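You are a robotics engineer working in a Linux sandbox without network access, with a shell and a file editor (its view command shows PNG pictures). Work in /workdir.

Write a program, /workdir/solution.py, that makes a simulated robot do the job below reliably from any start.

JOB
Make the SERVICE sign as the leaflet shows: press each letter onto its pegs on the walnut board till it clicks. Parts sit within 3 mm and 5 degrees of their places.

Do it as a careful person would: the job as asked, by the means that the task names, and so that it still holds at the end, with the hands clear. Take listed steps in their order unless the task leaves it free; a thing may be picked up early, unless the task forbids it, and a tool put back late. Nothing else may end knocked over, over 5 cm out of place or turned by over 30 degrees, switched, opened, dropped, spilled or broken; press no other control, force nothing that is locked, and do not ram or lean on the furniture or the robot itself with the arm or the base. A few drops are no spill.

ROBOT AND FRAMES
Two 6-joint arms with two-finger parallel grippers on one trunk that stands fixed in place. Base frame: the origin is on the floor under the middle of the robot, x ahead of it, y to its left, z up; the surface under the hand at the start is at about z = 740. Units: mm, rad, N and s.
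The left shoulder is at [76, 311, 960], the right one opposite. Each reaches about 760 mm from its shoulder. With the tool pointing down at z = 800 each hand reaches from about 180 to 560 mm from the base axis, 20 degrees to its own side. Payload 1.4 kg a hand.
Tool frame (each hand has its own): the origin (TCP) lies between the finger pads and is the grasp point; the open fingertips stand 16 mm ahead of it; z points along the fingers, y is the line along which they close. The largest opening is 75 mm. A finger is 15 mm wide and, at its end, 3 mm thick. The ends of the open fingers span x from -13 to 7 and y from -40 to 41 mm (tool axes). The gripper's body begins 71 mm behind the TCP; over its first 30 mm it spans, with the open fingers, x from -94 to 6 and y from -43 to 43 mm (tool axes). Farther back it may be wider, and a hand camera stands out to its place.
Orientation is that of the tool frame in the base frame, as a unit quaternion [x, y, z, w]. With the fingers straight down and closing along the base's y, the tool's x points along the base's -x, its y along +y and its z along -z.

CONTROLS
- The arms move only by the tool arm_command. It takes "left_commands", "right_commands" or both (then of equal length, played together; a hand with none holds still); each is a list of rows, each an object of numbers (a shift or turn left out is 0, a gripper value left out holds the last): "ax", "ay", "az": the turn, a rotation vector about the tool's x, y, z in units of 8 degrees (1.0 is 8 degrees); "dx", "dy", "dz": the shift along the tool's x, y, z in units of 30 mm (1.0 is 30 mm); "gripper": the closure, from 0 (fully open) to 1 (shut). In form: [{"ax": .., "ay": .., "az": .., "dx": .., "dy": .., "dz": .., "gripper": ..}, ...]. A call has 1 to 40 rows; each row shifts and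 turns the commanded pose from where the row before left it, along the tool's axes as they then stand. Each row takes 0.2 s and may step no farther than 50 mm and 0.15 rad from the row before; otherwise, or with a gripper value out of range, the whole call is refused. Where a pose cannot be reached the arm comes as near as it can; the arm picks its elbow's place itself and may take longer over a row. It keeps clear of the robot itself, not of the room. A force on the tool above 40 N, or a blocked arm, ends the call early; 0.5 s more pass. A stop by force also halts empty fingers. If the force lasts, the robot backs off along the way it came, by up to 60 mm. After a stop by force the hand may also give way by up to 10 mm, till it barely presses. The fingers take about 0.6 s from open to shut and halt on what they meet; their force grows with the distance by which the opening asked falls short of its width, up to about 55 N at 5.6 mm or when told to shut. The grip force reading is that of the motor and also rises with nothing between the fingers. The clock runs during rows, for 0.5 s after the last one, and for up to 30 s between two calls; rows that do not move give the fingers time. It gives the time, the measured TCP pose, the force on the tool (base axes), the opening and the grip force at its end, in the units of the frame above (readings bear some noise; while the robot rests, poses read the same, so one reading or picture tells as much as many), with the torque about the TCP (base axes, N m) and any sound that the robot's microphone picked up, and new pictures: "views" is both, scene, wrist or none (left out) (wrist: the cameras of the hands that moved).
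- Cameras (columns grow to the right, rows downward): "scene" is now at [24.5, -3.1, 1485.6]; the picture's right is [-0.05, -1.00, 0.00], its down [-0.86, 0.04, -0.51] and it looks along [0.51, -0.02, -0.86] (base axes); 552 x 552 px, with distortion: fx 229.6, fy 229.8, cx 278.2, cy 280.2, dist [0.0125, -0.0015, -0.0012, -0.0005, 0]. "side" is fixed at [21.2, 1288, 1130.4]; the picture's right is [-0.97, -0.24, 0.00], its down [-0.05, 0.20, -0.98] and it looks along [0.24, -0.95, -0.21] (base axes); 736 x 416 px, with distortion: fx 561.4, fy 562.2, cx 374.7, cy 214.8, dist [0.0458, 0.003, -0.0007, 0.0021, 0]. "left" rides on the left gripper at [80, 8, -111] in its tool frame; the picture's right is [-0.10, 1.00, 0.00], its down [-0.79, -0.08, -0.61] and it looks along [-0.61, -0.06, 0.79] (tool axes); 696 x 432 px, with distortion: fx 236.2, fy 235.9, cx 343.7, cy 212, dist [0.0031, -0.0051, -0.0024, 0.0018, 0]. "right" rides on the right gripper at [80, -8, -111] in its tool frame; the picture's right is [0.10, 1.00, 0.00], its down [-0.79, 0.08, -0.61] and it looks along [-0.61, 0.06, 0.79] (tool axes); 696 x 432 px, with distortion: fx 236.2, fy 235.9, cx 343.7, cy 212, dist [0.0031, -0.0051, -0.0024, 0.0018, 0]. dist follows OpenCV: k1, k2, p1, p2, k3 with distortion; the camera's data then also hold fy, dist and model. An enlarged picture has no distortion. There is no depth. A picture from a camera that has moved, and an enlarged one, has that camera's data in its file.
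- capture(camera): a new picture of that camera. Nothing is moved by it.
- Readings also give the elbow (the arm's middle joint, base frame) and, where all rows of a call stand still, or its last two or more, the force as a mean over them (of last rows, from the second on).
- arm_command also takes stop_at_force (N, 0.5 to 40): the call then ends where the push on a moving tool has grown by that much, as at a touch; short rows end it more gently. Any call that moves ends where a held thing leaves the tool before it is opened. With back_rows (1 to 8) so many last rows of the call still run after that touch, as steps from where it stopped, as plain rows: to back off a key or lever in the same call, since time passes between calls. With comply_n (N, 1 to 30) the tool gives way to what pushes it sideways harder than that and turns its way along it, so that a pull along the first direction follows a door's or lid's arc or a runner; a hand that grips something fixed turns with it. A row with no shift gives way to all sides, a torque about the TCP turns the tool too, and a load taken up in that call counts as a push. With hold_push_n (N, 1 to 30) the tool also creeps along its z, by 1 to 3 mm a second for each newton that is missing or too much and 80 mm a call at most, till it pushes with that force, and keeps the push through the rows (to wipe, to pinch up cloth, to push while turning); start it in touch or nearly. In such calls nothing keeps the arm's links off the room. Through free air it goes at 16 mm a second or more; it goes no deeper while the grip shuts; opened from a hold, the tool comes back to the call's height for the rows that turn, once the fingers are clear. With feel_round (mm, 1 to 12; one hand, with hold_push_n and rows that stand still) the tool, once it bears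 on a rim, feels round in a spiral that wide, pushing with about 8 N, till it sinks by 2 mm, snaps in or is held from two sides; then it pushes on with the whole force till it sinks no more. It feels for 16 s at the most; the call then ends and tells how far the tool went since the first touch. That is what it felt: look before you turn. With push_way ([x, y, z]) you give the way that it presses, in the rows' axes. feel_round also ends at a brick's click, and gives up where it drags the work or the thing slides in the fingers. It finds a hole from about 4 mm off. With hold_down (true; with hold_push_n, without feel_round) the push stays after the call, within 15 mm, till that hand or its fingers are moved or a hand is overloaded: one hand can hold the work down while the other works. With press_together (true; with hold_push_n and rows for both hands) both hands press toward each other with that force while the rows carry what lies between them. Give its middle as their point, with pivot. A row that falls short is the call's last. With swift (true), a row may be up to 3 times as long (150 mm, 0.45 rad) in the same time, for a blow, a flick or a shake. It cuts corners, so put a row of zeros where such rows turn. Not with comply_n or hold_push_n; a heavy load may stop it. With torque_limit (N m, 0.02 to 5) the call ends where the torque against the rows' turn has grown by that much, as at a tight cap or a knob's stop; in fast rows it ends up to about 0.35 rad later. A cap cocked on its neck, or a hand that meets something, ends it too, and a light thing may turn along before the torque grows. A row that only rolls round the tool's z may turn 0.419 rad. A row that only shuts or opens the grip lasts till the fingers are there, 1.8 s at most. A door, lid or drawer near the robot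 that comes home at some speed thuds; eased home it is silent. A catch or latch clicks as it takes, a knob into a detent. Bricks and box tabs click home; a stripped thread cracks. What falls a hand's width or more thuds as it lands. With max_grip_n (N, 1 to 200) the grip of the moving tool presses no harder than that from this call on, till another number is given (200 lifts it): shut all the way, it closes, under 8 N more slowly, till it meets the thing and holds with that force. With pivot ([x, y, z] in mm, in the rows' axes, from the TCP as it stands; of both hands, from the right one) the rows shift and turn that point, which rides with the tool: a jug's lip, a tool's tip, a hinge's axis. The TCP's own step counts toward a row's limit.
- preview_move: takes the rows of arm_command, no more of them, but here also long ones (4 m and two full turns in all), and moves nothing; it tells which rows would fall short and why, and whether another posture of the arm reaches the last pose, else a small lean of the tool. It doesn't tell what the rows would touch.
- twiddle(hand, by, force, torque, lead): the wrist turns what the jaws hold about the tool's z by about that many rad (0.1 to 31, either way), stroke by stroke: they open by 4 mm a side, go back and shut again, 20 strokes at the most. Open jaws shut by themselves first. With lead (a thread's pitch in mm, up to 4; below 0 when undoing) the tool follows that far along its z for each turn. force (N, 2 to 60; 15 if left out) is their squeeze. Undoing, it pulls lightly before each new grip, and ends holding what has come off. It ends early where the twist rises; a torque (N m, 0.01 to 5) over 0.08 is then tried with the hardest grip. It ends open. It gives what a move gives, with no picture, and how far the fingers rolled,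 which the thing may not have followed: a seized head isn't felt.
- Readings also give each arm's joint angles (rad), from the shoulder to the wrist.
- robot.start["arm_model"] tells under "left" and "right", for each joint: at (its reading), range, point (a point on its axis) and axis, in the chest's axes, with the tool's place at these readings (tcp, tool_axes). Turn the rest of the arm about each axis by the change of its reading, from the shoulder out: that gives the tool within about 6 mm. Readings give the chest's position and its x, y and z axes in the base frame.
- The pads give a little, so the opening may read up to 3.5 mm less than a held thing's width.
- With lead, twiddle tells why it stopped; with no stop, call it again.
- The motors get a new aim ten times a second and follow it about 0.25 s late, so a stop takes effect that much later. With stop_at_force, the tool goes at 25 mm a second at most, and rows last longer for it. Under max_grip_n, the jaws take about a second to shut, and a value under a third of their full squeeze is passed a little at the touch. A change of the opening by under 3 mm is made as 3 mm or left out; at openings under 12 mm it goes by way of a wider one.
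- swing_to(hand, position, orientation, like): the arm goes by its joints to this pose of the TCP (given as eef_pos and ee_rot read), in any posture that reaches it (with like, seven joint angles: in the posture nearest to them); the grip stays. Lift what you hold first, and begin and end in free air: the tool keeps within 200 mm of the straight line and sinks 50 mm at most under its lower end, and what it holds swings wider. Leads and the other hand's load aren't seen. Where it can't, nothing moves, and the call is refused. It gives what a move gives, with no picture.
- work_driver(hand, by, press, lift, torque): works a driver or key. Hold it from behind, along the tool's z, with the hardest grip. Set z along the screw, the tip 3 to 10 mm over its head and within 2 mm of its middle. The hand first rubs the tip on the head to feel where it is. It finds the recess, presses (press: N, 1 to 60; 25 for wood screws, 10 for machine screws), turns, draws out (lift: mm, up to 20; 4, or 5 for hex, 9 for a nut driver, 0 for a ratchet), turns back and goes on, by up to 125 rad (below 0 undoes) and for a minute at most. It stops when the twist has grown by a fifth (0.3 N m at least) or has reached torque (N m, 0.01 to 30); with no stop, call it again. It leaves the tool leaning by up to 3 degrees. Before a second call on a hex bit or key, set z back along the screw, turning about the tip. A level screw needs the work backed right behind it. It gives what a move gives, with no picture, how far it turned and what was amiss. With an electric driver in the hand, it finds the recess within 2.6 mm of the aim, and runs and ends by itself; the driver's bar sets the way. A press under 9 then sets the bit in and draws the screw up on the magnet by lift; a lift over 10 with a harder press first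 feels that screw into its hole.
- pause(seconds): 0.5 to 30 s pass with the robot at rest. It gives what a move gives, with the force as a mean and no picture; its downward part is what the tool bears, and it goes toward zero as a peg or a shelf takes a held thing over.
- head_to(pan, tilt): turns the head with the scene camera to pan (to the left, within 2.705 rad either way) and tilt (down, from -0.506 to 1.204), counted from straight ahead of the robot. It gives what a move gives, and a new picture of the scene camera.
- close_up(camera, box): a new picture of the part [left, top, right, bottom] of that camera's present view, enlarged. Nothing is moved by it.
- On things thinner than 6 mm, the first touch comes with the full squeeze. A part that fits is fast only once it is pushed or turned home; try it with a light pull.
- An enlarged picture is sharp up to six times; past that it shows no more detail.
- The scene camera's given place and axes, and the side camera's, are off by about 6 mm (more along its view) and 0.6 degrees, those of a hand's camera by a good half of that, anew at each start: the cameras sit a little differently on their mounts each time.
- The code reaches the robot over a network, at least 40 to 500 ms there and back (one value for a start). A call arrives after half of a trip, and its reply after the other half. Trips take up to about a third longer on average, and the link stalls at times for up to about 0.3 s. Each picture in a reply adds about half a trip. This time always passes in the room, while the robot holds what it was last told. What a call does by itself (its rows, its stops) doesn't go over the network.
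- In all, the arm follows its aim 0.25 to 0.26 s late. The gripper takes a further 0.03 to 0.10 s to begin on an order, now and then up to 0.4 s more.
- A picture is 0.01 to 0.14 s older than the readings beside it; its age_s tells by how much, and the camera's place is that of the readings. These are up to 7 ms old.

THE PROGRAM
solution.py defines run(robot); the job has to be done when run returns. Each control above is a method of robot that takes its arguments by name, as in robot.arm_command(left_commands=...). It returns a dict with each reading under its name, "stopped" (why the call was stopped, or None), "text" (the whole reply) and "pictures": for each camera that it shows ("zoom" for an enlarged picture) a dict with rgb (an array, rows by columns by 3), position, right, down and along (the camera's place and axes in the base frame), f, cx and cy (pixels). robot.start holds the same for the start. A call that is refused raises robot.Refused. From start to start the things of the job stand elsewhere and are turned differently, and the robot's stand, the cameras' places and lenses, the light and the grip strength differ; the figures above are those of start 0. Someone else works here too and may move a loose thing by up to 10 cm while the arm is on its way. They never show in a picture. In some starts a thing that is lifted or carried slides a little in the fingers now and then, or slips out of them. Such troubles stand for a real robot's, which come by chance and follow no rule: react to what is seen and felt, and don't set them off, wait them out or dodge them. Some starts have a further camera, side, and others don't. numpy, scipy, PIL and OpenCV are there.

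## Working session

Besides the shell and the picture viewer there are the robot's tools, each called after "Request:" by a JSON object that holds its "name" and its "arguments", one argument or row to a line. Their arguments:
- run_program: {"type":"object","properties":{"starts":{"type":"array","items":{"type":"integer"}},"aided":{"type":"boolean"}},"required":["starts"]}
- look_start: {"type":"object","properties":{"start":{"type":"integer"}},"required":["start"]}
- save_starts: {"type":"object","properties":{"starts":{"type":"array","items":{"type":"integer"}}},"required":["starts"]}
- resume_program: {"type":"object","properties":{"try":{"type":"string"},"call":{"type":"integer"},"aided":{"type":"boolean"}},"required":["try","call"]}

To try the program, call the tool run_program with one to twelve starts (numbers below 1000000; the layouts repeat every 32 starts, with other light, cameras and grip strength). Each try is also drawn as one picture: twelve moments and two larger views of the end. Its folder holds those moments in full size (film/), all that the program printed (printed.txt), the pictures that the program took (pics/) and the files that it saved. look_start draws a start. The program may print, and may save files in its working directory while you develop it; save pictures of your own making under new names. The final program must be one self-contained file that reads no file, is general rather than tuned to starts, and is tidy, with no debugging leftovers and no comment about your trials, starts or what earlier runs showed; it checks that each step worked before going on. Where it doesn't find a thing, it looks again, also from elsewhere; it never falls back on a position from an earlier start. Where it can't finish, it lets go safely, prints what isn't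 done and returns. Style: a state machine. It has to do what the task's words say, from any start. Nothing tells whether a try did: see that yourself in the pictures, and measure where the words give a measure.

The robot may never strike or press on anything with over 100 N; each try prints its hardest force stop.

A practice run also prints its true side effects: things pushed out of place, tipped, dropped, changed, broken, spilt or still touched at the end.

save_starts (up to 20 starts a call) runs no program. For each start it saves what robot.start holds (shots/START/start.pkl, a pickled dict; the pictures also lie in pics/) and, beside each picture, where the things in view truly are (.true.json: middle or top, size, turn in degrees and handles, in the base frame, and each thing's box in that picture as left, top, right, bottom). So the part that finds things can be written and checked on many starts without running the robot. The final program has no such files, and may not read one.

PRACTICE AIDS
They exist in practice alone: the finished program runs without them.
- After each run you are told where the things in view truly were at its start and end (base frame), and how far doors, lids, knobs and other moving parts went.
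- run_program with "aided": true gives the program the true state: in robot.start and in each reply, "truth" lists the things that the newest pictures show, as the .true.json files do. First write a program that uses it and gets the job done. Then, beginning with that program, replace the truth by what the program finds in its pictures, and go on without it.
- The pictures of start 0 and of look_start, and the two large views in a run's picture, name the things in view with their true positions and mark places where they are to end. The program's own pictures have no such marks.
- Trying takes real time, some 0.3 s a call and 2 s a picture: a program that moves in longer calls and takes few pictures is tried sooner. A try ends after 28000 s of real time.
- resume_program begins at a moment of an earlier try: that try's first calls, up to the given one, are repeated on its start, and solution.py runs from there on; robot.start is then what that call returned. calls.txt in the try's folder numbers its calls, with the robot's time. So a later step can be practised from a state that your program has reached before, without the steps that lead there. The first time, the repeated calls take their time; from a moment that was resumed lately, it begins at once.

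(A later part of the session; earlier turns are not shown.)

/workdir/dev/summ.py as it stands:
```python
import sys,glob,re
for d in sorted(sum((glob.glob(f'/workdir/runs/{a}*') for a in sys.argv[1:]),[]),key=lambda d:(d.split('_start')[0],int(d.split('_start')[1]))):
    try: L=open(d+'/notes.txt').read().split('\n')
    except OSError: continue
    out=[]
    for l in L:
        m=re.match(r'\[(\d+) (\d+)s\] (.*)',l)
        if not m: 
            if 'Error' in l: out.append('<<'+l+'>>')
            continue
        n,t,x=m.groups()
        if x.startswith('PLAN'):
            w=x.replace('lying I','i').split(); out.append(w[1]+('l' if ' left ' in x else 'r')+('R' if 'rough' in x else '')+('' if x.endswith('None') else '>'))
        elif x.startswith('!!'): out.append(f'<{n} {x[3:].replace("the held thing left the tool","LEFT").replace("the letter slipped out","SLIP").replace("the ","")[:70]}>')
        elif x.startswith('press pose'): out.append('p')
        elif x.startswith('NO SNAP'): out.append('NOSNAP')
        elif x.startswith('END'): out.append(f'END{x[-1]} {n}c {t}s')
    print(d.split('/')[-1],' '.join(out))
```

Request:
{"name": "run_program", "arguments": {
  "starts": [4,9,67,69,70,71,72,74,75,76,77,78]
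}}

```text
start 4: the program ran to its end; ended at 741 s after 503 calls; force stops 0; side effects: none; picture: runs/024_start4/film.png
truly, at the start (base frame, mm): letter s middle [671.0, -66.0, 749.0], turned -16.0 degrees; letter e middle [318.0, -85.0, 749.0], turned 175.0 degrees; letter r middle [652.0, -174.0, 749.0], turned -29.0 degrees; letter v middle [287.0, -505.0, 749.0], turned -55.0 degrees; letter i middle [619.0, 379.0, 747.0], turned -125.0 degrees; letter c middle [495.0, 301.0, 749.0], turned -111.0 degrees; letter e middle [357.0, -337.0, 749.0], turned 144.0 degrees; letter l middle [615.0, 80.0, 749.0], turned -95.0 degrees; letter f middle [462.0, -442.0, 749.0], turned -96.0 degrees
truly, at the end (base frame, mm): letter s middle [482.0, 57.0, 772.0], turned 90.0 degrees; letter e middle [482.0, -6.0, 772.0], turned -90.0 degrees; letter r middle [482.0, -69.0, 772.0], turned -90.0 degrees; letter v middle [482.0, -138.0, 772.0], turned -90.0 degrees; letter i middle [482.0, -189.0, 772.0], turned 90.0 degrees; letter c middle [482.0, -236.0, 772.0], turned -90.0 degrees; letter e middle [482.0, -299.0, 772.0], turned -90.0 degrees; letter f middle [462.0, -442.0, 749.0], turned -96.0 degrees
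placed 7

start 9: the program ran to its end; ended at 611 s after 437 calls; force stops 0; side effects: none; picture: runs/024_start9/film.png
truly, at the start (base frame, mm): letter s middle [308.0, 207.0, 749.0], turned -164.0 degrees; letter e middle [490.0, 352.0, 749.0], turned -168.0 degrees; letter r middle [280.0, -234.0, 749.0], turned -103.0 degrees; letter v middle [517.0, -503.0, 749.0], turned -99.0 degrees; letter i middle [432.0, 254.0, 747.0], turned -15.0 degrees; letter c middle [334.0, 430.0, 749.0], turned 82.0 degrees; letter e middle [577.0, -309.0, 749.0], turned -158.0 degrees; letter f middle [412.0, -392.0, 749.0], turned -96.0 degrees; letter l middle [565.0, 130.0, 749.0], turned -95.0 degrees
truly, at the end (base frame, mm): letter s middle [432.0, 107.0, 772.0], turned -90.0 degrees; letter e middle [432.0, 44.0, 772.0], turned -90.0 degrees; letter r middle [432.0, -19.0, 772.0], turned -90.0 degrees; letter v middle [432.0, -88.0, 772.0], turned -90.0 degrees; letter i middle [432.0, -139.0, 772.0], turned 91.0 degrees; letter c middle [432.0, -186.0, 772.0], turned -90.0 degrees; letter e middle [432.0, -249.0, 772.0], turned -90.0 degrees; letter f middle [412.0, -392.0, 749.0], turned -96.0 degrees
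placed 7

start 67: the program ran to its end; ended at 723 s after 502 calls; force stops 0; side effects: none; picture: runs/024_start67/film.png
truly, at the start (base frame, mm): letter s middle [401.0, 381.0, 749.0], turned 34.0 degrees; letter e middle [547.0, 359.0, 749.0], turned -88.0 degrees; letter r middle [577.0, -278.0, 749.0], turned -80.0 degrees; letter v middle [602.0, -438.0, 749.0], turned -3.0 degrees; letter i middle [576.0, 58.0, 747.0], turned 41.0 degrees; letter c middle [312.0, 106.0, 749.0], turned 30.0 degrees; letter e middle [612.0, -196.0, 749.0], turned 98.0 degrees; letter f middle [462.0, -292.0, 749.0], turned -96.0 degrees; letter l middle [615.0, 230.0, 749.0], turned -95.0 degrees
truly, at the end (base frame, mm): letter s middle [482.0, 207.0, 772.0], turned 90.0 degrees; letter e middle [482.0, 144.0, 772.0], turned -90.0 degrees; letter r middle [482.0, 81.0, 772.0], turned -90.0 degrees; letter v middle [482.0, 12.0, 772.0], turned -90.0 degrees; letter i middle [482.0, -39.0, 772.0], turned -90.0 degrees; letter c middle [482.0, -87.0, 772.0], turned -90.0 degrees; letter e middle [482.0, -149.0, 772.0], turned -90.0 degrees
placed 7

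start 69: the program ran to its end; ended at 851 s after 574 calls; force stops 0; side effects: none; picture: runs/024_start69/film.png
truly, at the start (base frame, mm): letter s middle [327.0, 294.0, 749.0], turned 171.0 degrees; letter e middle [334.0, 142.0, 749.0], turned 2.0 degrees; letter r middle [650.0, -101.0, 749.0], turned 118.0 degrees; letter v middle [358.0, -544.0, 749.0], turned -67.0 degrees; letter i middle [549.0, 196.0, 747.0], turned 73.0 degrees; letter c middle [558.0, 309.0, 749.0], turned -25.0 degrees; letter e middle [606.0, -277.0, 749.0], turned -162.0 degrees; letter f middle [462.0, -442.0, 749.0], turned -96.0 degrees
truly, at the end (base frame, mm): letter s middle [482.0, 57.0, 772.0], turned -90.0 degrees; letter e middle [482.0, -6.0, 772.0], turned -90.0 degrees; letter r middle [482.0, -69.0, 772.0], turned -90.0 degrees; letter v middle [482.0, -138.0, 772.0], turned -90.0 degrees; letter i middle [482.0, -189.0, 772.0], turned 90.0 degrees; letter c middle [482.0, -237.0, 772.0], turned -90.0 degrees; letter e middle [482.0, -299.0, 772.0], turned -90.0 degrees; letter f middle [462.0, -442.0, 749.0], turned -96.0 degrees
placed 7

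start 70: the program ran to its end; ended at 595 s after 443 calls; force stops 0; side effects: none; picture: runs/024_start70/film.png
truly, at the start (base frame, mm): letter s middle [569.0, 280.0, 749.0], turned 44.0 degrees; letter e middle [542.0, 62.0, 749.0], turned 27.0 degrees; letter r middle [582.0, -209.0, 749.0], turned -100.0 degrees; letter v middle [254.0, -7.0, 749.0], turned -18.0 degrees; letter i middle [289.0, 248.0, 747.0], turned 150.0 degrees; letter c middle [542.0, 405.0, 749.0], turned 41.0 degrees; letter e middle [454.0, -452.0, 749.0], turned -27.0 degrees; letter f middle [412.0, -342.0, 749.0], turned -96.0 degrees; letter l middle [565.0, 180.0, 749.0], turned -95.0 degrees
truly, at the end (base frame, mm): letter s middle [432.0, 157.0, 772.0], turned 90.0 degrees; letter e middle [432.0, -199.0, 772.0], turned -90.0 degrees; letter r middle [432.0, 31.0, 772.0], turned -90.0 degrees; letter v middle [432.0, -38.0, 772.0], turned -90.0 degrees; letter i middle [432.0, -89.0, 772.0], turned -91.0 degrees; letter c middle [432.0, -137.0, 772.0], turned -90.0 degrees; letter e middle [432.0, 94.0, 772.0], turned -90.0 degrees; letter f middle [412.0, -342.0, 749.0], turned -96.0 degrees
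placed 7

start 71: the program ran to its end; ended at 770 s after 468 calls; force stops 0; side effects: none; picture: runs/024_start71/film.png
truly, at the start (base frame, mm): letter s middle [386.0, 380.0, 749.0], turned 152.0 degrees; letter e middle [583.0, 134.0, 749.0], turned 102.0 degrees; letter r middle [561.0, -198.0, 749.0], turned 27.0 degrees; letter v middle [307.0, -464.0, 749.0], turned -77.0 degrees; letter i middle [647.0, 291.0, 747.0], turned -86.0 degrees; letter c middle [302.0, 495.0, 749.0], turned 92.0 degrees; letter e middle [644.0, -331.0, 749.0], turned -3.0 degrees; letter f middle [412.0, -292.0, 749.0], turned -96.0 degrees
truly, at the end (base frame, mm): letter s middle [432.0, 207.0, 772.0], turned 90.0 degrees; letter e middle [432.0, 144.0, 772.0], turned -90.0 degrees; letter r middle [432.0, 81.0, 772.0], turned -90.0 degrees; letter v middle [432.0, 12.0, 772.0], turned -90.0 degrees; letter i middle [432.0, -39.0, 772.0], turned 89.0 degrees; letter c middle [432.0, -87.0, 772.0], turned -90.0 degrees; letter e middle [432.0, -149.0, 772.0], turned -90.0 degrees
placed 7

start 72: the program ran to its end; ended at 773 s after 486 calls; force stops 0; side effects: none; picture: runs/024_start72/film.png
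truly, at the start (base frame, mm): letter s middle [553.0, 176.0, 749.0], turned 26.0 degrees; letter e middle [256.0, 104.0, 749.0], turned 68.0 degrees; letter r middle [607.0, -335.0, 749.0], turned -155.0 degrees; letter v middle [316.0, -527.0, 749.0], turned -177.0 degrees; letter i middle [284.0, -29.0, 747.0], turned 149.0 degrees; letter c middle [374.0, 317.0, 749.0], turned 157.0 degrees; letter e middle [535.0, -531.0, 749.0], turned -102.0 degrees; letter f middle [412.0, -442.0, 749.0], turned -96.0 degrees; letter l middle [565.0, 80.0, 749.0], turned -95.0 degrees
truly, at the end (base frame, mm): letter s middle [432.0, 57.0, 772.0], turned 90.0 degrees; letter e middle [432.0, -299.0, 772.0], turned -90.0 degrees; letter r middle [432.0, -69.0, 772.0], turned -90.0 degrees; letter v middle [432.0, -138.0, 772.0], turned -90.0 degrees; letter i middle [432.0, -189.0, 772.0], turned -90.0 degrees; letter c middle [432.0, -237.0, 772.0], turned -90.0 degrees; letter e middle [432.0, -6.0, 772.0], turned -90.0 degrees; letter f middle [412.0, -442.0, 749.0], turned -96.0 degrees
placed 7

start 74: the program ran to its end; ended at 629 s after 443 calls; force stops 0; side effects: none; picture: runs/024_start74/film.png
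truly, at the start (base frame, mm): letter s middle [601.0, -7.0, 749.0], turned 25.0 degrees; letter e middle [530.0, 450.0, 749.0], turned 168.0 degrees; letter r middle [322.0, -115.0, 749.0], turned -39.0 degrees; letter v middle [616.0, -274.0, 749.0], turned -173.0 degrees; letter i middle [310.0, 194.0, 747.0], turned -64.0 degrees; letter c middle [443.0, 354.0, 749.0], turned -111.0 degrees; letter e middle [597.0, -121.0, 749.0], turned -28.0 degrees; letter l middle [565.0, 230.0, 749.0], turned -95.0 degrees; letter f middle [412.0, -292.0, 749.0], turned -96.0 degrees
truly, at the end (base frame, mm): letter s middle [432.0, 207.0, 772.0], turned 90.0 degrees; letter e middle [432.0, 144.0, 772.0], turned -90.0 degrees; letter r middle [432.0, 81.0, 772.0], turned -90.0 degrees; letter v middle [432.0, 12.0, 772.0], turned -91.0 degrees; letter i middle [432.0, -39.0, 772.0], turned 90.0 degrees; letter c middle [432.0, -86.0, 772.0], turned -90.0 degrees; letter e middle [432.0, -149.0, 772.0], turned -90.0 degrees; letter f middle [412.0, -292.0, 749.0], turned -96.0 degrees
placed 7

start 75: the program ran to its end; ended at 866 s after 512 calls; force stops 0; side effects: none; picture: runs/024_start75/film.png
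truly, at the start (base frame, mm): letter s middle [495.0, 241.0, 749.0], turned -132.0 degrees; letter e middle [594.0, -91.0, 749.0], turned -167.0 degrees; letter r middle [584.0, -258.0, 749.0], turned 47.0 degrees; letter v middle [374.0, -534.0, 749.0], turned 49.0 degrees; letter i middle [383.0, 390.0, 747.0], turned -63.0 degrees; letter c middle [302.0, 70.0, 749.0], turned -7.0 degrees; letter e middle [666.0, -416.0, 749.0], turned 108.0 degrees; letter f middle [412.0, -442.0, 749.0], turned -96.0 degrees; letter l middle [565.0, 80.0, 749.0], turned -95.0 degrees
truly, at the end (base frame, mm): letter s middle [432.0, 57.0, 772.0], turned -90.0 degrees; letter e middle [432.0, -299.0, 772.0], turned -90.0 degrees; letter r middle [432.0, -69.0, 772.0], turned -90.0 degrees; letter v middle [432.0, -138.0, 772.0], turned -90.0 degrees; letter i middle [432.0, -189.0, 772.0], turned 90.0 degrees; letter c middle [432.0, -237.0, 772.0], turned -90.0 degrees; letter e middle [432.0, -6.0, 772.0], turned -90.0 degrees; letter f middle [412.0, -442.0, 749.0], turned -96.0 degrees
placed 7

start 76: the program ran to its end; ended at 777 s after 534 calls; force stops 0; side effects: none; picture: runs/024_start76/film.png
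truly, at the start (base frame, mm): letter s middle [530.0, 183.0, 749.0], turned 107.0 degrees; letter e middle [328.0, 191.0, 749.0], turned 20.0 degrees; letter r middle [559.0, -101.0, 749.0], turned -96.0 degrees; letter v middle [555.0, -595.0, 749.0], turned -90.0 degrees; letter i middle [341.0, 30.0, 747.0], turned 0.0 degrees; letter c middle [230.0, 207.0, 749.0], turned 100.0 degrees; letter e middle [557.0, -191.0, 749.0], turned 98.0 degrees; letter f middle [412.0, -442.0, 749.0], turned -96.0 degrees; letter l middle [565.0, 80.0, 749.0], turned -95.0 degrees
truly, at the end (base frame, mm): letter s middle [432.0, 57.0, 772.0], turned 90.0 degrees; letter e middle [432.0, -6.0, 772.0], turned -90.0 degrees; letter r middle [432.0, -69.0, 772.0], turned -90.0 degrees; letter v middle [432.0, -138.0, 772.0], turned -90.0 degrees; letter i middle [432.0, -189.0, 772.0], turned 90.0 degrees; letter c middle [432.0, -237.0, 772.0], turned -90.0 degrees; letter e middle [432.0, -299.0, 772.0], turned -90.0 degrees; letter f middle [412.0, -442.0, 749.0], turned -96.0 degrees
placed 7

start 77: the program ran to its end; ended at 719 s after 523 calls; force stops 0; side effects: none; picture: runs/024_start77/film.png
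truly, at the start (base frame, mm): letter s middle [258.0, 10.0, 749.0], turned 79.0 degrees; letter e middle [545.0, 186.0, 749.0], turned -150.0 degrees; letter r middle [574.0, -288.0, 749.0], turned -69.0 degrees; letter v middle [595.0, -413.0, 749.0], turned -7.0 degrees; letter i middle [490.0, 293.0, 747.0], turned -60.0 degrees; letter c middle [352.0, 225.0, 749.0], turned -9.0 degrees; letter e middle [636.0, -587.0, 749.0], turned 136.0 degrees; letter f middle [412.0, -442.0, 749.0], turned -96.0 degrees
truly, at the end (base frame, mm): letter s middle [432.0, 57.0, 772.0], turned 90.0 degrees; letter e middle [432.0, -6.0, 772.0], turned -90.0 degrees; letter r middle [432.0, -69.0, 772.0], turned -90.0 degrees; letter v middle [432.0, -138.0, 772.0], turned -90.0 degrees; letter i middle [432.0, -189.0, 772.0], turned -90.0 degrees; letter c middle [432.0, -237.0, 772.0], turned -90.0 degrees; letter e middle [432.0, -299.0, 772.0], turned -90.0 degrees; letter f middle [412.0, -442.0, 749.0], turned -96.0 degrees
placed 7

start 78: the program ran to its end; ended at 650 s after 451 calls; force stops 0; side effects: none; picture: runs/024_start78/film.png
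truly, at the start (base frame, mm): letter s middle [387.0, 418.0, 749.0], turned 163.0 degrees; letter e middle [392.0, 294.0, 749.0], turned -59.0 degrees; letter r middle [288.0, -451.0, 749.0], turned -69.0 degrees; letter v middle [499.0, -570.0, 749.0], turned 175.0 degrees; letter i middle [477.0, 402.0, 747.0], turned -96.0 degrees; letter c middle [367.0, -3.0, 749.0], turned -175.0 degrees; letter e middle [337.0, -260.0, 749.0], turned 114.0 degrees; letter f middle [462.0, -392.0, 749.0], turned -96.0 degrees; letter l middle [615.0, 130.0, 749.0], turned -95.0 degrees
truly, at the end (base frame, mm): letter s middle [482.0, 107.0, 772.0], turned 90.0 degrees; letter e middle [482.0, 44.0, 772.0], turned -90.0 degrees; letter r middle [482.0, -19.0, 772.0], turned -90.0 degrees; letter v middle [482.0, -88.0, 772.0], turned -90.0 degrees; letter i middle [482.0, -139.0, 772.0], turned -90.0 degrees; letter c middle [482.0, -186.0, 772.0], turned -90.0 degrees; letter e middle [482.0, -249.0, 772.0], turned -90.0 degrees; letter f middle [462.0, -392.0, 749.0], turned -96.0 degrees
placed 7
```

```bash
cd /workdir && python3 dev/summ.py 024 && cp solution.py dev/solution_024.py
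```

```text
024_start4 SrR> Sl <68 approach: S is not where it was> Sl p El p Rr> Rr p Vr p il> il Il> Ir p Cl> <392 approach: C is not where it was> Cl> Cr p Er p END7 503c 741s
024_start9 Sl p El p Rr p Vr p il> il Il> Ir p Cl> Cr p Er p END7 437c 611s
024_start67 Sl p El p Rr> <135 grasp: fingers do not get down beside R> Rr> Rl p Vr> Vr p il> il Il p Cr p Er> Er p END7 502c 723s
024_start69 Sl p Er p Rr> <123 grasp: right arm: SLIP> Rr> <134 grasp: R is not where it was> Rr> Rr p Vr <236 grasp: fingers do not get down beside V> Vr p il> <306 grasp: left arm: SLIP> il> il Il> Ir p Cl> Cr p Er> Er p END7 574c 850s
024_start70 Sl p Er p Rr p Vr p il> il Il p Cl> Cr p El> Er p END7 443c 595s
024_start71 Sl p El> El p Rr p Vr p il> il Il p Cl> Cr p Er> Er p END7 468c 770s
024_start72 Sl p Er p Rr> <106 approach: R is not where it was> Rr> Rr p Vr p il> il Il> Ir p Cl> Cr p Er> Er p END7 486c 773s
024_start74 Sl> Sl p El p Rl p Vr> <180 approach: V is not where it was> Vr p il> il Il p Cl p Er> Er p END7 443c 629s
024_start75 Sl p Er> <64 approach: E is not where it was> Er> Er p Rr> Rr p Vr> Vr p il Il> Ir p Cr p Er> Er p END7 512c 866s
024_start76 Sl p Er <77 align: E and board are not both seen> Er p Rr p Vr> <191 grasp: fingers do not get down beside V> Vr> Vr p il> il Il> Ir p Cl> Cr p Er> Er p END7 534c 777s
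024_start77 Sl p El p Rr p Vr p il> il <262 grasp: fingers do not get down beside lying I> il Il> Ir p Cl> Cr p Er> Er p END7 523c 719s
024_start78 Sl p El p Rr p Vr p il <219 grasp: fingers do not get down beside lying I> il Il> Ir p Cr> Cr p Er> <403 set_down: right arm: SLIP> Er p END7 451c 650s
```

View /workdir/runs/024_start76/film.png

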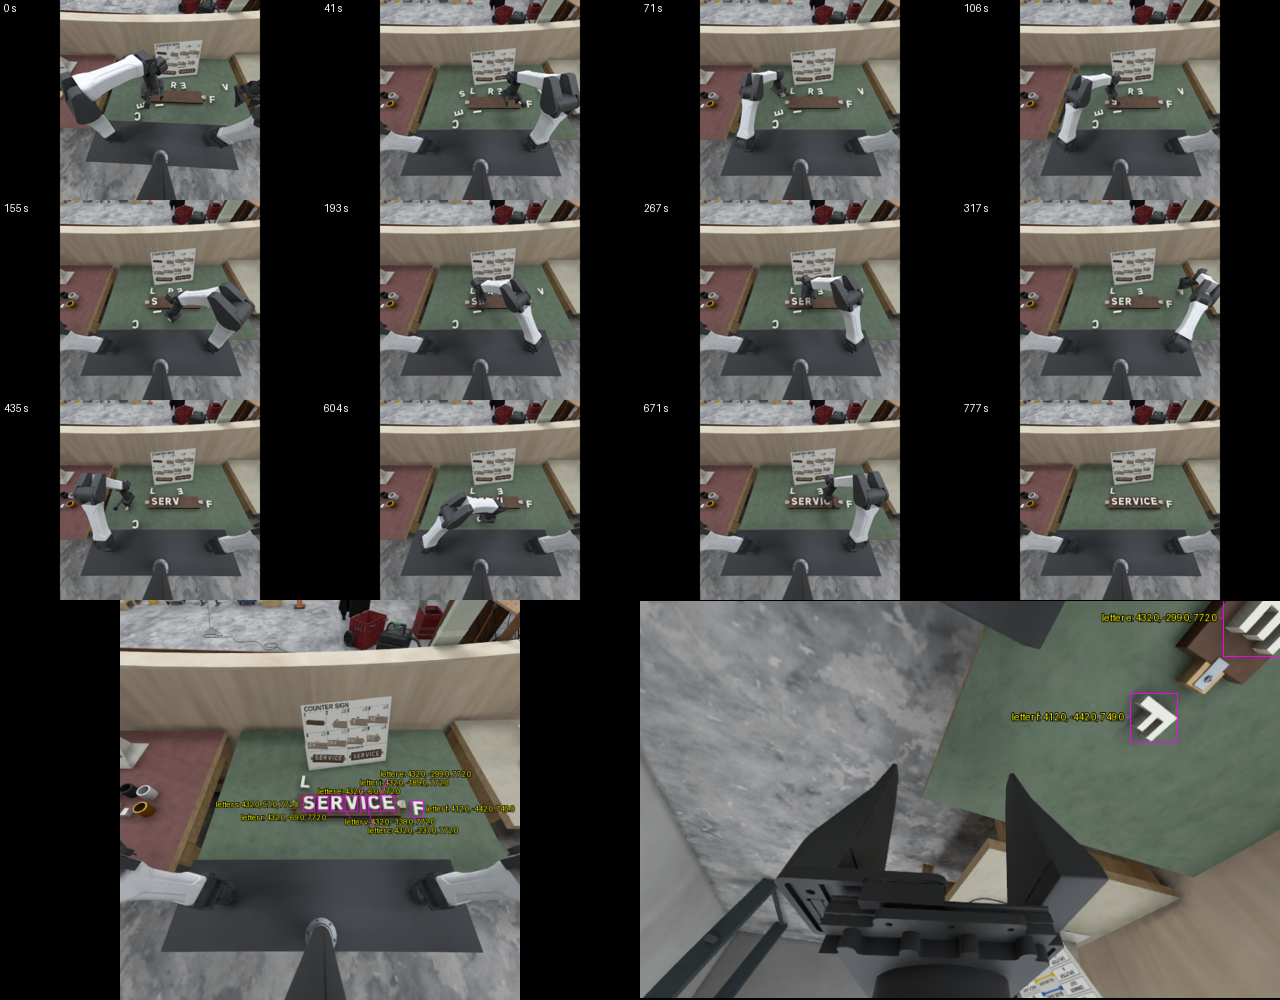

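Request:
{"name": "run_program", "arguments": {
  "starts": [79,80,81,82,83,84,85,86,87,88,89,90]
}}

```text
start 79: the program ran to its end; ended at 576 s after 394 calls; force stops 0; side effects: none; picture: runs/025_start79/film.png
truly, at the start (base frame, mm): letter s middle [615.0, 171.0, 749.0], turned 91.0 degrees; letter e middle [365.0, 207.0, 749.0], turned -19.0 degrees; letter r middle [260.0, -290.0, 749.0], turned 3.0 degrees; letter v middle [385.0, -572.0, 749.0], turned -62.0 degrees; letter i middle [600.0, -79.0, 747.0], turned 115.0 degrees; letter c middle [449.0, 316.0, 749.0], turned 52.0 degrees; letter e middle [585.0, -188.0, 749.0], turned 37.0 degrees; letter f middle [412.0, -442.0, 749.0], turned -96.0 degrees; letter l middle [565.0, 80.0, 749.0], turned -95.0 degrees
truly, at the end (base frame, mm): letter s middle [432.0, 57.0, 772.0], turned 90.0 degrees; letter e middle [432.0, -6.0, 772.0], turned -90.0 degrees; letter r middle [432.0, -69.0, 772.0], turned -90.0 degrees; letter v middle [432.0, -138.0, 772.0], turned -90.0 degrees; letter i middle [432.0, -189.0, 772.0], turned -90.0 degrees; letter c middle [432.0, -237.0, 772.0], turned -90.0 degrees; letter e middle [432.0, -299.0, 772.0], turned -90.0 degrees; letter f middle [412.0, -442.0, 749.0], turned -96.0 degrees
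placed 7

start 80: the program ran to its end; ended at 872 s after 533 calls; force stops 0; side effects: none; picture: runs/025_start80/film.png
truly, at the start (base frame, mm): letter s middle [529.0, 339.0, 749.0], turned -62.0 degrees; letter e middle [300.0, 346.0, 749.0], turned 66.0 degrees; letter r middle [639.0, -370.0, 749.0], turned -155.0 degrees; letter v middle [406.0, -437.0, 749.0], turned -45.0 degrees; letter i middle [651.0, 413.0, 747.0], turned 31.0 degrees; letter c middle [274.0, 135.0, 749.0], turned 64.0 degrees; letter e middle [566.0, -150.0, 749.0], turned 112.0 degrees; letter f middle [412.0, -292.0, 749.0], turned -96.0 degrees; letter l middle [565.0, 230.0, 749.0], turned -95.0 degrees
truly, at the end (base frame, mm): letter s middle [432.0, 207.0, 772.0], turned -90.0 degrees; letter e middle [432.0, 144.0, 772.0], turned -90.0 degrees; letter r middle [432.0, 81.0, 772.0], turned -90.0 degrees; letter v middle [432.0, 12.0, 772.0], turned -91.0 degrees; letter i middle [432.0, -39.0, 772.0], turned 90.0 degrees; letter c middle [432.0, -87.0, 772.0], turned -90.0 degrees; letter e middle [432.0, -149.0, 772.0], turned -90.0 degrees
placed 7

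start 81: the program ran to its end; ended at 789 s after 504 calls; force stops 0; side effects: none; picture: runs/025_start81/film.png
truly, at the start (base frame, mm): letter s middle [482.0, 249.0, 749.0], turned 142.0 degrees; letter e middle [551.0, -3.0, 749.0], turned 170.0 degrees; letter r middle [553.0, -240.0, 749.0], turned 118.0 degrees; letter v middle [453.0, -590.0, 749.0], turned 172.0 degrees; letter i middle [380.0, 338.0, 747.0], turned 128.0 degrees; letter c middle [243.0, 155.0, 749.0], turned -45.0 degrees; letter e middle [597.0, -147.0, 749.0], turned 175.0 degrees; letter f middle [412.0, -392.0, 749.0], turned -96.0 degrees; letter l middle [565.0, 130.0, 749.0], turned -95.0 degrees
truly, at the end (base frame, mm): letter s middle [432.0, 107.0, 772.0], turned 90.0 degrees; letter e middle [432.0, 44.0, 772.0], turned -90.0 degrees; letter r middle [432.0, -19.0, 772.0], turned -90.0 degrees; letter v middle [432.0, -88.0, 772.0], turned -90.0 degrees; letter i middle [432.0, -139.0, 772.0], turned 90.0 degrees; letter c middle [432.0, -187.0, 772.0], turned -91.0 degrees; letter e middle [432.0, -249.0, 772.0], turned -90.0 degrees; letter f middle [412.0, -392.0, 749.0], turned -96.0 degrees
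placed 7

start 82: the program ran to its end; ended at 758 s after 434 calls; force stops 0; side effects: none; picture: runs/025_start82/film.png
truly, at the start (base frame, mm): letter s middle [556.0, 353.0, 749.0], turned 168.0 degrees; letter e middle [468.0, 320.0, 749.0], turned 169.0 degrees; letter r middle [252.0, -253.0, 749.0], turned -70.0 degrees; letter v middle [547.0, -343.0, 749.0], turned -30.0 degrees; letter i middle [250.0, 118.0, 747.0], turned -96.0 degrees; letter c middle [349.0, 390.0, 749.0], turned 66.0 degrees; letter e middle [317.0, -434.0, 749.0], turned -155.0 degrees; letter f middle [412.0, -342.0, 749.0], turned -96.0 degrees; letter l middle [565.0, 180.0, 749.0], turned -95.0 degrees
truly, at the end (base frame, mm): letter s middle [432.0, 157.0, 772.0], turned 90.0 degrees; letter e middle [432.0, 94.0, 772.0], turned -90.0 degrees; letter r middle [432.0, 31.0, 772.0], turned -90.0 degrees; letter v middle [432.0, -38.0, 772.0], turned -89.0 degrees; letter i middle [432.0, -89.0, 772.0], turned 90.0 degrees; letter c middle [432.0, -137.0, 772.0], turned -90.0 degrees; letter e middle [432.0, -199.0, 772.0], turned -90.0 degrees; letter f middle [412.0, -342.0, 749.0], turned -96.0 degrees
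placed 7

start 83: the program ran to its end; ended at 1023 s after 606 calls; force stops 0; side effects: none; picture: runs/025_start83/film.png
truly, at the start (base frame, mm): letter s middle [564.0, 418.0, 749.0], turned -58.0 degrees; letter e middle [407.0, 490.0, 749.0], turned 121.0 degrees; letter r middle [571.0, -177.0, 749.0], turned -88.0 degrees; letter v middle [288.0, -308.0, 749.0], turned -87.0 degrees; letter i middle [591.0, 326.0, 747.0], turned 179.0 degrees; letter c middle [398.0, 388.0, 749.0], turned 3.0 degrees; letter e middle [577.0, -319.0, 749.0], turned 169.0 degrees; letter f middle [412.0, -292.0, 749.0], turned -96.0 degrees
truly, at the end (base frame, mm): letter s middle [432.0, 207.0, 772.0], turned -90.0 degrees; letter e middle [432.0, 144.0, 772.0], turned -90.0 degrees; letter r middle [432.0, 81.0, 772.0], turned -90.0 degrees; letter v middle [432.0, 12.0, 772.0], turned -90.0 degrees; letter i middle [432.0, -39.0, 772.0], turned 90.0 degrees; letter c middle [432.0, -87.0, 772.0], turned -90.0 degrees; letter e middle [432.0, -149.0, 772.0], turned -90.0 degrees
placed 7

start 84: the program ran to its end; ended at 716 s after 516 calls; force stops 0; side effects: none; picture: runs/025_start84/film.png
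truly, at the start (base frame, mm): letter s middle [512.0, 339.0, 749.0], turned -106.0 degrees; letter e middle [573.0, -66.0, 749.0], turned -6.0 degrees; letter r middle [551.0, -203.0, 749.0], turned 33.0 degrees; letter v middle [411.0, -548.0, 749.0], turned -136.0 degrees; letter i middle [550.0, 181.0, 747.0], turned -121.0 degrees; letter c middle [313.0, 378.0, 749.0], turned -101.0 degrees; letter e middle [508.0, -447.0, 749.0], turned 90.0 degrees; letter f middle [412.0, -442.0, 749.0], turned -96.0 degrees; letter l middle [565.0, 80.0, 749.0], turned -95.0 degrees
truly, at the end (base frame, mm): letter s middle [432.0, 57.0, 772.0], turned -90.0 degrees; letter e middle [432.0, -299.0, 772.0], turned -91.0 degrees; letter r middle [432.0, -69.0, 772.0], turned -90.0 degrees; letter v middle [432.0, -138.0, 772.0], turned -90.0 degrees; letter i middle [432.0, -189.0, 772.0], turned -90.0 degrees; letter c middle [432.0, -236.0, 772.0], turned -90.0 degrees; letter e middle [432.0, -6.0, 772.0], turned -90.0 degrees; letter f middle [423.0, -426.0, 749.0], turned -78.0 degrees
placed 7

start 85: the program ran to its end; ended at 791 s after 560 calls; force stops 0; side effects: none; picture: runs/025_start85/film.png
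truly, at the start (base frame, mm): letter s middle [488.0, 542.0, 749.0], turned -31.0 degrees; letter e middle [700.0, 412.0, 749.0], turned 25.0 degrees; letter r middle [393.0, -407.0, 749.0], turned -74.0 degrees; letter v middle [561.0, -407.0, 749.0], turned -107.0 degrees; letter i middle [346.0, 424.0, 747.0], turned 13.0 degrees; letter c middle [533.0, 446.0, 749.0], turned -79.0 degrees; letter e middle [558.0, -291.0, 749.0], turned -133.0 degrees; letter f middle [462.0, -292.0, 749.0], turned -96.0 degrees
truly, at the end (base frame, mm): letter s middle [482.0, 207.0, 772.0], turned 90.0 degrees; letter e middle [482.0, -149.0, 772.0], turned -90.0 degrees; letter r middle [482.0, 81.0, 772.0], turned -90.0 degrees; letter v middle [482.0, 12.0, 772.0], turned -90.0 degrees; letter i middle [482.0, -39.0, 772.0], turned 90.0 degrees; letter c middle [482.0, -86.0, 772.0], turned -90.0 degrees; letter e middle [482.0, 144.0, 772.0], turned -90.0 degrees
placed 7

start 86: the program ran to its end; ended at 640 s after 442 calls; force stops 0; side effects: none; picture: runs/025_start86/film.png
truly, at the start (base frame, mm): letter s middle [505.0, 281.0, 749.0], turned -49.0 degrees; letter e middle [275.0, 133.0, 749.0], turned 20.0 degrees; letter r middle [578.0, -158.0, 749.0], turned 32.0 degrees; letter v middle [355.0, -543.0, 749.0], turned -37.0 degrees; letter i middle [332.0, 252.0, 747.0], turned 176.0 degrees; letter c middle [365.0, 438.0, 749.0], turned -1.0 degrees; letter e middle [547.0, -356.0, 749.0], turned 173.0 degrees; letter f middle [412.0, -392.0, 749.0], turned -96.0 degrees; letter l middle [565.0, 130.0, 749.0], turned -95.0 degrees
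truly, at the end (base frame, mm): letter s middle [432.0, 107.0, 772.0], turned -90.0 degrees; letter e middle [432.0, 44.0, 772.0], turned -90.0 degrees; letter r middle [432.0, -19.0, 772.0], turned -90.0 degrees; letter v middle [432.0, -88.0, 772.0], turned -90.0 degrees; letter i middle [432.0, -139.0, 772.0], turned -90.0 degrees; letter c middle [432.0, -186.0, 772.0], turned -90.0 degrees; letter e middle [432.0, -249.0, 772.0], turned -90.0 degrees; letter f middle [412.0, -392.0, 749.0], turned -96.0 degrees
placed 7

start 87: the program ran to its end; ended at 675 s after 450 calls; force stops 0; side effects: none; picture: runs/025_start87/film.png
truly, at the start (base frame, mm): letter s middle [278.0, 357.0, 749.0], turned -1.0 degrees; letter e middle [503.0, 313.0, 749.0], turned 170.0 degrees; letter r middle [661.0, -62.0, 749.0], turned 114.0 degrees; letter v middle [309.0, -231.0, 749.0], turned 71.0 degrees; letter i middle [451.0, 478.0, 747.0], turned 132.0 degrees; letter c middle [635.0, 262.0, 749.0], turned 80.0 degrees; letter e middle [548.0, -379.0, 749.0], turned 3.0 degrees; letter f middle [462.0, -342.0, 749.0], turned -96.0 degrees; letter l middle [615.0, 180.0, 749.0], turned -95.0 degrees
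truly, at the end (base frame, mm): letter s middle [482.0, 157.0, 772.0], turned 90.0 degrees; letter e middle [482.0, 94.0, 772.0], turned -90.0 degrees; letter r middle [482.0, 31.0, 772.0], turned -90.0 degrees; letter v middle [482.0, -38.0, 772.0], turned -90.0 degrees; letter i middle [482.0, -89.0, 772.0], turned 89.0 degrees; letter c middle [482.0, -137.0, 772.0], turned -90.0 degrees; letter e middle [482.0, -199.0, 772.0], turned -90.0 degrees
placed 7

start 88: the program ran to its end; ended at 629 s after 466 calls; force stops 0; side effects: none; picture: runs/025_start88/film.png
truly, at the start (base frame, mm): letter s middle [472.0, 411.0, 749.0], turned -153.0 degrees; letter e middle [320.0, 236.0, 749.0], turned -65.0 degrees; letter r middle [460.0, -430.0, 749.0], turned -56.0 degrees; letter v middle [314.0, 38.0, 749.0], turned -7.0 degrees; letter i middle [310.0, 116.0, 747.0], turned 66.0 degrees; letter c middle [432.0, 563.0, 749.0], turned 90.0 degrees; letter e middle [576.0, -340.0, 749.0], turned 57.0 degrees; letter f middle [462.0, -242.0, 749.0], turned -96.0 degrees; letter l middle [615.0, 280.0, 749.0], turned -95.0 degrees
truly, at the end (base frame, mm): letter s middle [482.0, 257.0, 772.0], turned -90.0 degrees; letter e middle [482.0, 194.0, 772.0], turned -89.0 degrees; letter r middle [482.0, 131.0, 772.0], turned -90.0 degrees; letter v middle [482.0, 62.0, 772.0], turned -90.0 degrees; letter i middle [482.0, 11.0, 772.0], turned -90.0 degrees; letter c middle [482.0, -37.0, 772.0], turned -90.0 degrees; letter e middle [482.0, -99.0, 772.0], turned -90.0 degrees
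placed 7

start 89: the program ran to its end; ended at 795 s after 447 calls; force stops 0; side effects: none; picture: runs/025_start89/film.png
truly, at the start (base frame, mm): letter s middle [545.0, 457.0, 749.0], turned 76.0 degrees; letter e middle [297.0, 240.0, 749.0], turned 30.0 degrees; letter r middle [294.0, -460.0, 749.0], turned -171.0 degrees; letter v middle [584.0, -529.0, 749.0], turned 78.0 degrees; letter i middle [532.0, 238.0, 747.0], turned 38.0 degrees; letter c middle [276.0, 86.0, 749.0], turned 14.0 degrees; letter e middle [287.0, -343.0, 749.0], turned -24.0 degrees; letter f middle [412.0, -392.0, 749.0], turned -96.0 degrees; leaflet middle [752.0, -156.0, 873.0], turned -95.0 degrees
truly, at the end (base frame, mm): letter s middle [432.0, 107.0, 772.0], turned 90.0 degrees; letter e middle [432.0, -249.0, 772.0], turned -90.0 degrees; letter r middle [432.0, -19.0, 772.0], turned -90.0 degrees; letter v middle [432.0, -88.0, 772.0], turned -90.0 degrees; letter i middle [432.0, -139.0, 772.0], turned -90.0 degrees; letter c middle [432.0, -187.0, 772.0], turned -90.0 degrees; letter e middle [432.0, 44.0, 772.0], turned -90.0 degrees; letter f middle [412.0, -392.0, 749.0], turned -96.0 degrees
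placed 7

start 90: the program ran to its end; ended at 751 s after 491 calls; force stops 0; side effects: none; picture: runs/025_start90/film.png
truly, at the start (base frame, mm): letter s middle [464.0, 428.0, 749.0], turned 147.0 degrees; letter e middle [210.0, 184.0, 749.0], turned -158.0 degrees; letter r middle [588.0, -76.0, 749.0], turned -103.0 degrees; letter v middle [226.0, 1.0, 749.0], turned -116.0 degrees; letter i middle [500.0, 325.0, 747.0], turned 127.0 degrees; letter c middle [295.0, 435.0, 749.0], turned 35.0 degrees; letter e middle [313.0, -396.0, 749.0], turned 99.0 degrees; letter l middle [565.0, 230.0, 749.0], turned -95.0 degrees; letter f middle [412.0, -292.0, 749.0], turned -96.0 degrees
truly, at the end (base frame, mm): letter s middle [432.0, 207.0, 772.0], turned 90.0 degrees; letter e middle [432.0, -149.0, 772.0], turned -90.0 degrees; letter r middle [432.0, 81.0, 772.0], turned -90.0 degrees; letter v middle [432.0, 12.0, 772.0], turned -90.0 degrees; letter i middle [432.0, -39.0, 772.0], turned -90.0 degrees; letter c middle [432.0, -87.0, 772.0], turned -90.0 degrees; letter e middle [432.0, 144.0, 772.0], turned -90.0 degrees
placed 7
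```

Request:
{"name": "run_program", "arguments": {
  "starts": [91,92,93,94,95,96,97,98]
}}

```text
start 91: the program ran to its end; ended at 747 s after 484 calls; force stops 0; side effects: none; picture: runs/026_start91/film.png
truly, at the start (base frame, mm): letter s middle [506.0, 264.0, 749.0], turned 1.0 degrees; letter e middle [572.0, 473.0, 749.0], turned -55.0 degrees; letter r middle [337.0, -234.0, 749.0], turned -177.0 degrees; letter v middle [346.0, -528.0, 749.0], turned -143.0 degrees; letter i middle [504.0, 358.0, 747.0], turned -162.0 degrees; letter c middle [383.0, 123.0, 749.0], turned 77.0 degrees; letter e middle [753.0, -476.0, 749.0], turned -53.0 degrees; letter f middle [512.0, -392.0, 749.0], turned -96.0 degrees
truly, at the end (base frame, mm): letter s middle [532.0, 107.0, 772.0], turned 90.0 degrees; letter e middle [532.0, 44.0, 772.0], turned -90.0 degrees; letter r middle [532.0, -19.0, 772.0], turned -90.0 degrees; letter v middle [532.0, -88.0, 772.0], turned -90.0 degrees; letter i middle [532.0, -139.0, 772.0], turned 89.0 degrees; letter c middle [532.0, -187.0, 772.0], turned -90.0 degrees; letter e middle [753.0, -476.0, 749.0], turned -53.0 degrees
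placed 6

start 92: the program ran to its end; ended at 1018 s after 610 calls; force stops 0; side effects: none; picture: runs/026_start92/film.png
truly, at the start (base frame, mm): letter s middle [519.0, 431.0, 749.0], turned 178.0 degrees; letter e middle [628.0, 58.0, 749.0], turned -87.0 degrees; letter r middle [630.0, -132.0, 749.0], turned -162.0 degrees; letter v middle [447.0, -519.0, 749.0], turned 12.0 degrees; letter i middle [619.0, -25.0, 747.0], turned 171.0 degrees; letter c middle [430.0, 320.0, 749.0], turned -93.0 degrees; letter e middle [577.0, -367.0, 749.0], turned 158.0 degrees; letter f middle [462.0, -342.0, 749.0], turned -96.0 degrees; letter l middle [615.0, 180.0, 749.0], turned -95.0 degrees
truly, at the end (base frame, mm): letter s middle [482.0, 157.0, 772.0], turned -90.0 degrees; letter e middle [482.0, -199.0, 772.0], turned -90.0 degrees; letter r middle [482.0, 31.0, 772.0], turned -90.0 degrees; letter v middle [482.0, -38.0, 772.0], turned -90.0 degrees; letter i middle [482.0, -89.0, 772.0], turned -90.0 degrees; letter c middle [482.0, -137.0, 772.0], turned -91.0 degrees; letter e middle [482.0, 94.0, 772.0], turned -90.0 degrees
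placed 7

start 93: the program ran to its end; ended at 1135 s after 731 calls; force stops 0; side effects: none; picture: runs/026_start93/film.png
truly, at the start (base frame, mm): letter s middle [555.0, 310.0, 749.0], turned -137.0 degrees; letter e middle [714.0, 153.0, 749.0], turned 37.0 degrees; letter r middle [371.0, -358.0, 749.0], turned 21.0 degrees; letter v middle [609.0, -410.0, 749.0], turned -163.0 degrees; letter i middle [544.0, 222.0, 747.0], turned -91.0 degrees; letter c middle [385.0, 191.0, 749.0], turned 16.0 degrees; letter e middle [600.0, -547.0, 749.0], turned -146.0 degrees; letter f middle [462.0, -442.0, 749.0], turned -96.0 degrees
truly, at the end (base frame, mm): letter s middle [482.0, 57.0, 772.0], turned -90.0 degrees; letter e middle [482.0, -299.0, 772.0], turned -90.0 degrees; letter r middle [482.0, -69.0, 772.0], turned -90.0 degrees; letter v middle [482.0, -138.0, 772.0], turned -90.0 degrees; letter i middle [482.0, -189.0, 772.0], turned -90.0 degrees; letter c middle [482.0, -237.0, 772.0], turned -90.0 degrees; letter e middle [482.0, -6.0, 772.0], turned -90.0 degrees; letter f middle [462.0, -442.0, 749.0], turned -96.0 degrees
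placed 7

start 94: the program ran to its end; ended at 878 s after 618 calls; force stops 0; side effects: none; picture: runs/026_start94/film.png
truly, at the start (base frame, mm): letter s middle [317.0, 78.0, 749.0], turned 167.0 degrees; letter e middle [590.0, 265.0, 749.0], turned -148.0 degrees; letter r middle [645.0, -336.0, 749.0], turned -73.0 degrees; letter v middle [587.0, -456.0, 749.0], turned -167.0 degrees; letter i middle [570.0, 365.0, 747.0], turned -18.0 degrees; letter c middle [439.0, 373.0, 749.0], turned -29.0 degrees; letter e middle [490.0, -425.0, 749.0], turned 91.0 degrees; letter f middle [462.0, -342.0, 749.0], turned -96.0 degrees
truly, at the end (base frame, mm): letter s middle [380.0, 69.0, 749.0], turned 5.0 degrees; letter e middle [482.0, -199.0, 772.0], turned -90.0 degrees; letter r middle [482.0, 31.0, 772.0], turned -90.0 degrees; letter v middle [482.0, -38.0, 772.0], turned -90.0 degrees; letter i middle [482.0, -89.0, 772.0], turned -90.0 degrees; letter c middle [482.0, -137.0, 772.0], turned -90.0 degrees; letter e middle [482.0, 94.0, 773.0], turned -89.0 degrees
placed 7

start 95: the program ran to its end; ended at 640 s after 462 calls; force stops 0; side effects: none; picture: runs/026_start95/film.png
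truly, at the start (base frame, mm): letter s middle [538.0, 247.0, 749.0], turned 174.0 degrees; letter e middle [397.0, 292.0, 749.0], turned 5.0 degrees; letter r middle [287.0, -134.0, 749.0], turned 120.0 degrees; letter v middle [403.0, -537.0, 749.0], turned -11.0 degrees; letter i middle [602.0, -107.0, 747.0], turned -60.0 degrees; letter c middle [641.0, 255.0, 749.0], turned -158.0 degrees; letter e middle [601.0, -316.0, 749.0], turned -107.0 degrees; letter f middle [462.0, -392.0, 749.0], turned -96.0 degrees; letter l middle [615.0, 130.0, 749.0], turned -95.0 degrees
truly, at the end (base frame, mm): letter s middle [482.0, 107.0, 772.0], turned -90.0 degrees; letter e middle [482.0, 44.0, 772.0], turned -91.0 degrees; letter r middle [482.0, -19.0, 772.0], turned -90.0 degrees; letter v middle [482.0, -88.0, 772.0], turned -91.0 degrees; letter i middle [482.0, -139.0, 772.0], turned 90.0 degrees; letter c middle [482.0, -187.0, 772.0], turned -90.0 degrees; letter e middle [482.0, -249.0, 772.0], turned -90.0 degrees; letter f middle [462.0, -392.0, 749.0], turned -96.0 degrees
placed 7

start 96: the program ran to its end; ended at 767 s after 488 calls; force stops 0; side effects: none; picture: runs/026_start96/film.png
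truly, at the start (base frame, mm): letter s middle [567.0, 363.0, 749.0], turned -164.0 degrees; letter e middle [455.0, 261.0, 749.0], turned 5.0 degrees; letter r middle [570.0, -74.0, 749.0], turned 17.0 degrees; letter v middle [283.0, -292.0, 749.0], turned -13.0 degrees; letter i middle [214.0, 344.0, 747.0], turned -93.0 degrees; letter c middle [346.0, 279.0, 749.0], turned 119.0 degrees; letter e middle [541.0, -487.0, 749.0], turned 8.0 degrees; letter f middle [412.0, -392.0, 749.0], turned -96.0 degrees
truly, at the end (base frame, mm): letter s middle [432.0, 107.0, 772.0], turned -90.0 degrees; letter e middle [432.0, 44.0, 772.0], turned -90.0 degrees; letter r middle [432.0, -19.0, 772.0], turned -90.0 degrees; letter v middle [432.0, -88.0, 772.0], turned -90.0 degrees; letter i middle [432.0, -139.0, 772.0], turned 90.0 degrees; letter c middle [432.0, -187.0, 772.0], turned -90.0 degrees; letter e middle [432.0, -249.0, 772.0], turned -90.0 degrees; letter f middle [412.0, -392.0, 749.0], turned -96.0 degrees
placed 7

start 97: the program ran to its end; ended at 754 s after 464 calls; force stops 0; side effects: none; picture: runs/026_start97/film.png
truly, at the start (base frame, mm): letter s middle [589.0, -81.0, 749.0], turned 102.0 degrees; letter e middle [352.0, 163.0, 749.0], turned -84.0 degrees; letter r middle [408.0, -602.0, 749.0], turned -110.0 degrees; letter v middle [579.0, -279.0, 749.0], turned -111.0 degrees; letter i middle [289.0, -119.0, 747.0], turned 108.0 degrees; letter c middle [518.0, 339.0, 749.0], turned -102.0 degrees; letter e middle [318.0, -209.0, 749.0], turned 100.0 degrees; letter f middle [412.0, -492.0, 749.0], turned -96.0 degrees; letter l middle [565.0, 30.0, 749.0], turned -95.0 degrees
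truly, at the end (base frame, mm): letter s middle [432.0, 7.0, 772.0], turned -90.0 degrees; letter e middle [432.0, -56.0, 772.0], turned -90.0 degrees; letter r middle [432.0, -119.0, 772.0], turned -90.0 degrees; letter v middle [432.0, -188.0, 772.0], turned -90.0 degrees; letter i middle [432.0, -239.0, 772.0], turned -90.0 degrees; letter c middle [432.0, -287.0, 772.0], turned -90.0 degrees; letter e middle [432.0, -349.0, 772.0], turned -90.0 degrees; letter f middle [412.0, -492.0, 749.0], turned -96.0 degrees
placed 7

start 98: the program ran to its end; ended at 858 s after 564 calls; force stops 0; side effects: none; picture: runs/026_start98/film.png
truly, at the start (base frame, mm): letter s middle [252.0, 208.0, 749.0], turned 173.0 degrees; letter e middle [317.0, 104.0, 749.0], turned 100.0 degrees; letter r middle [563.0, -269.0, 749.0], turned -59.0 degrees; letter v middle [681.0, -401.0, 749.0], turned 46.0 degrees; letter i middle [705.0, 225.0, 747.0], turned 105.0 degrees; letter c middle [518.0, 453.0, 749.0], turned 71.0 degrees; letter e middle [395.0, -430.0, 749.0], turned 40.0 degrees; letter f middle [412.0, -342.0, 749.0], turned -96.0 degrees; letter l middle [565.0, 180.0, 749.0], turned -95.0 degrees
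truly, at the end (base frame, mm): letter s middle [432.0, 157.0, 772.0], turned -90.0 degrees; letter e middle [432.0, 94.0, 772.0], turned -90.0 degrees; letter r middle [432.0, 31.0, 772.0], turned -90.0 degrees; letter v middle [432.0, -38.0, 772.0], turned -90.0 degrees; letter i middle [432.0, -89.0, 772.0], turned 89.0 degrees; letter c middle [432.0, -137.0, 772.0], turned -91.0 degrees; letter e middle [432.0, -199.0, 772.0], turned -90.0 degrees; letter f middle [412.0, -342.0, 749.0], turned -96.0 degrees
placed 7
```

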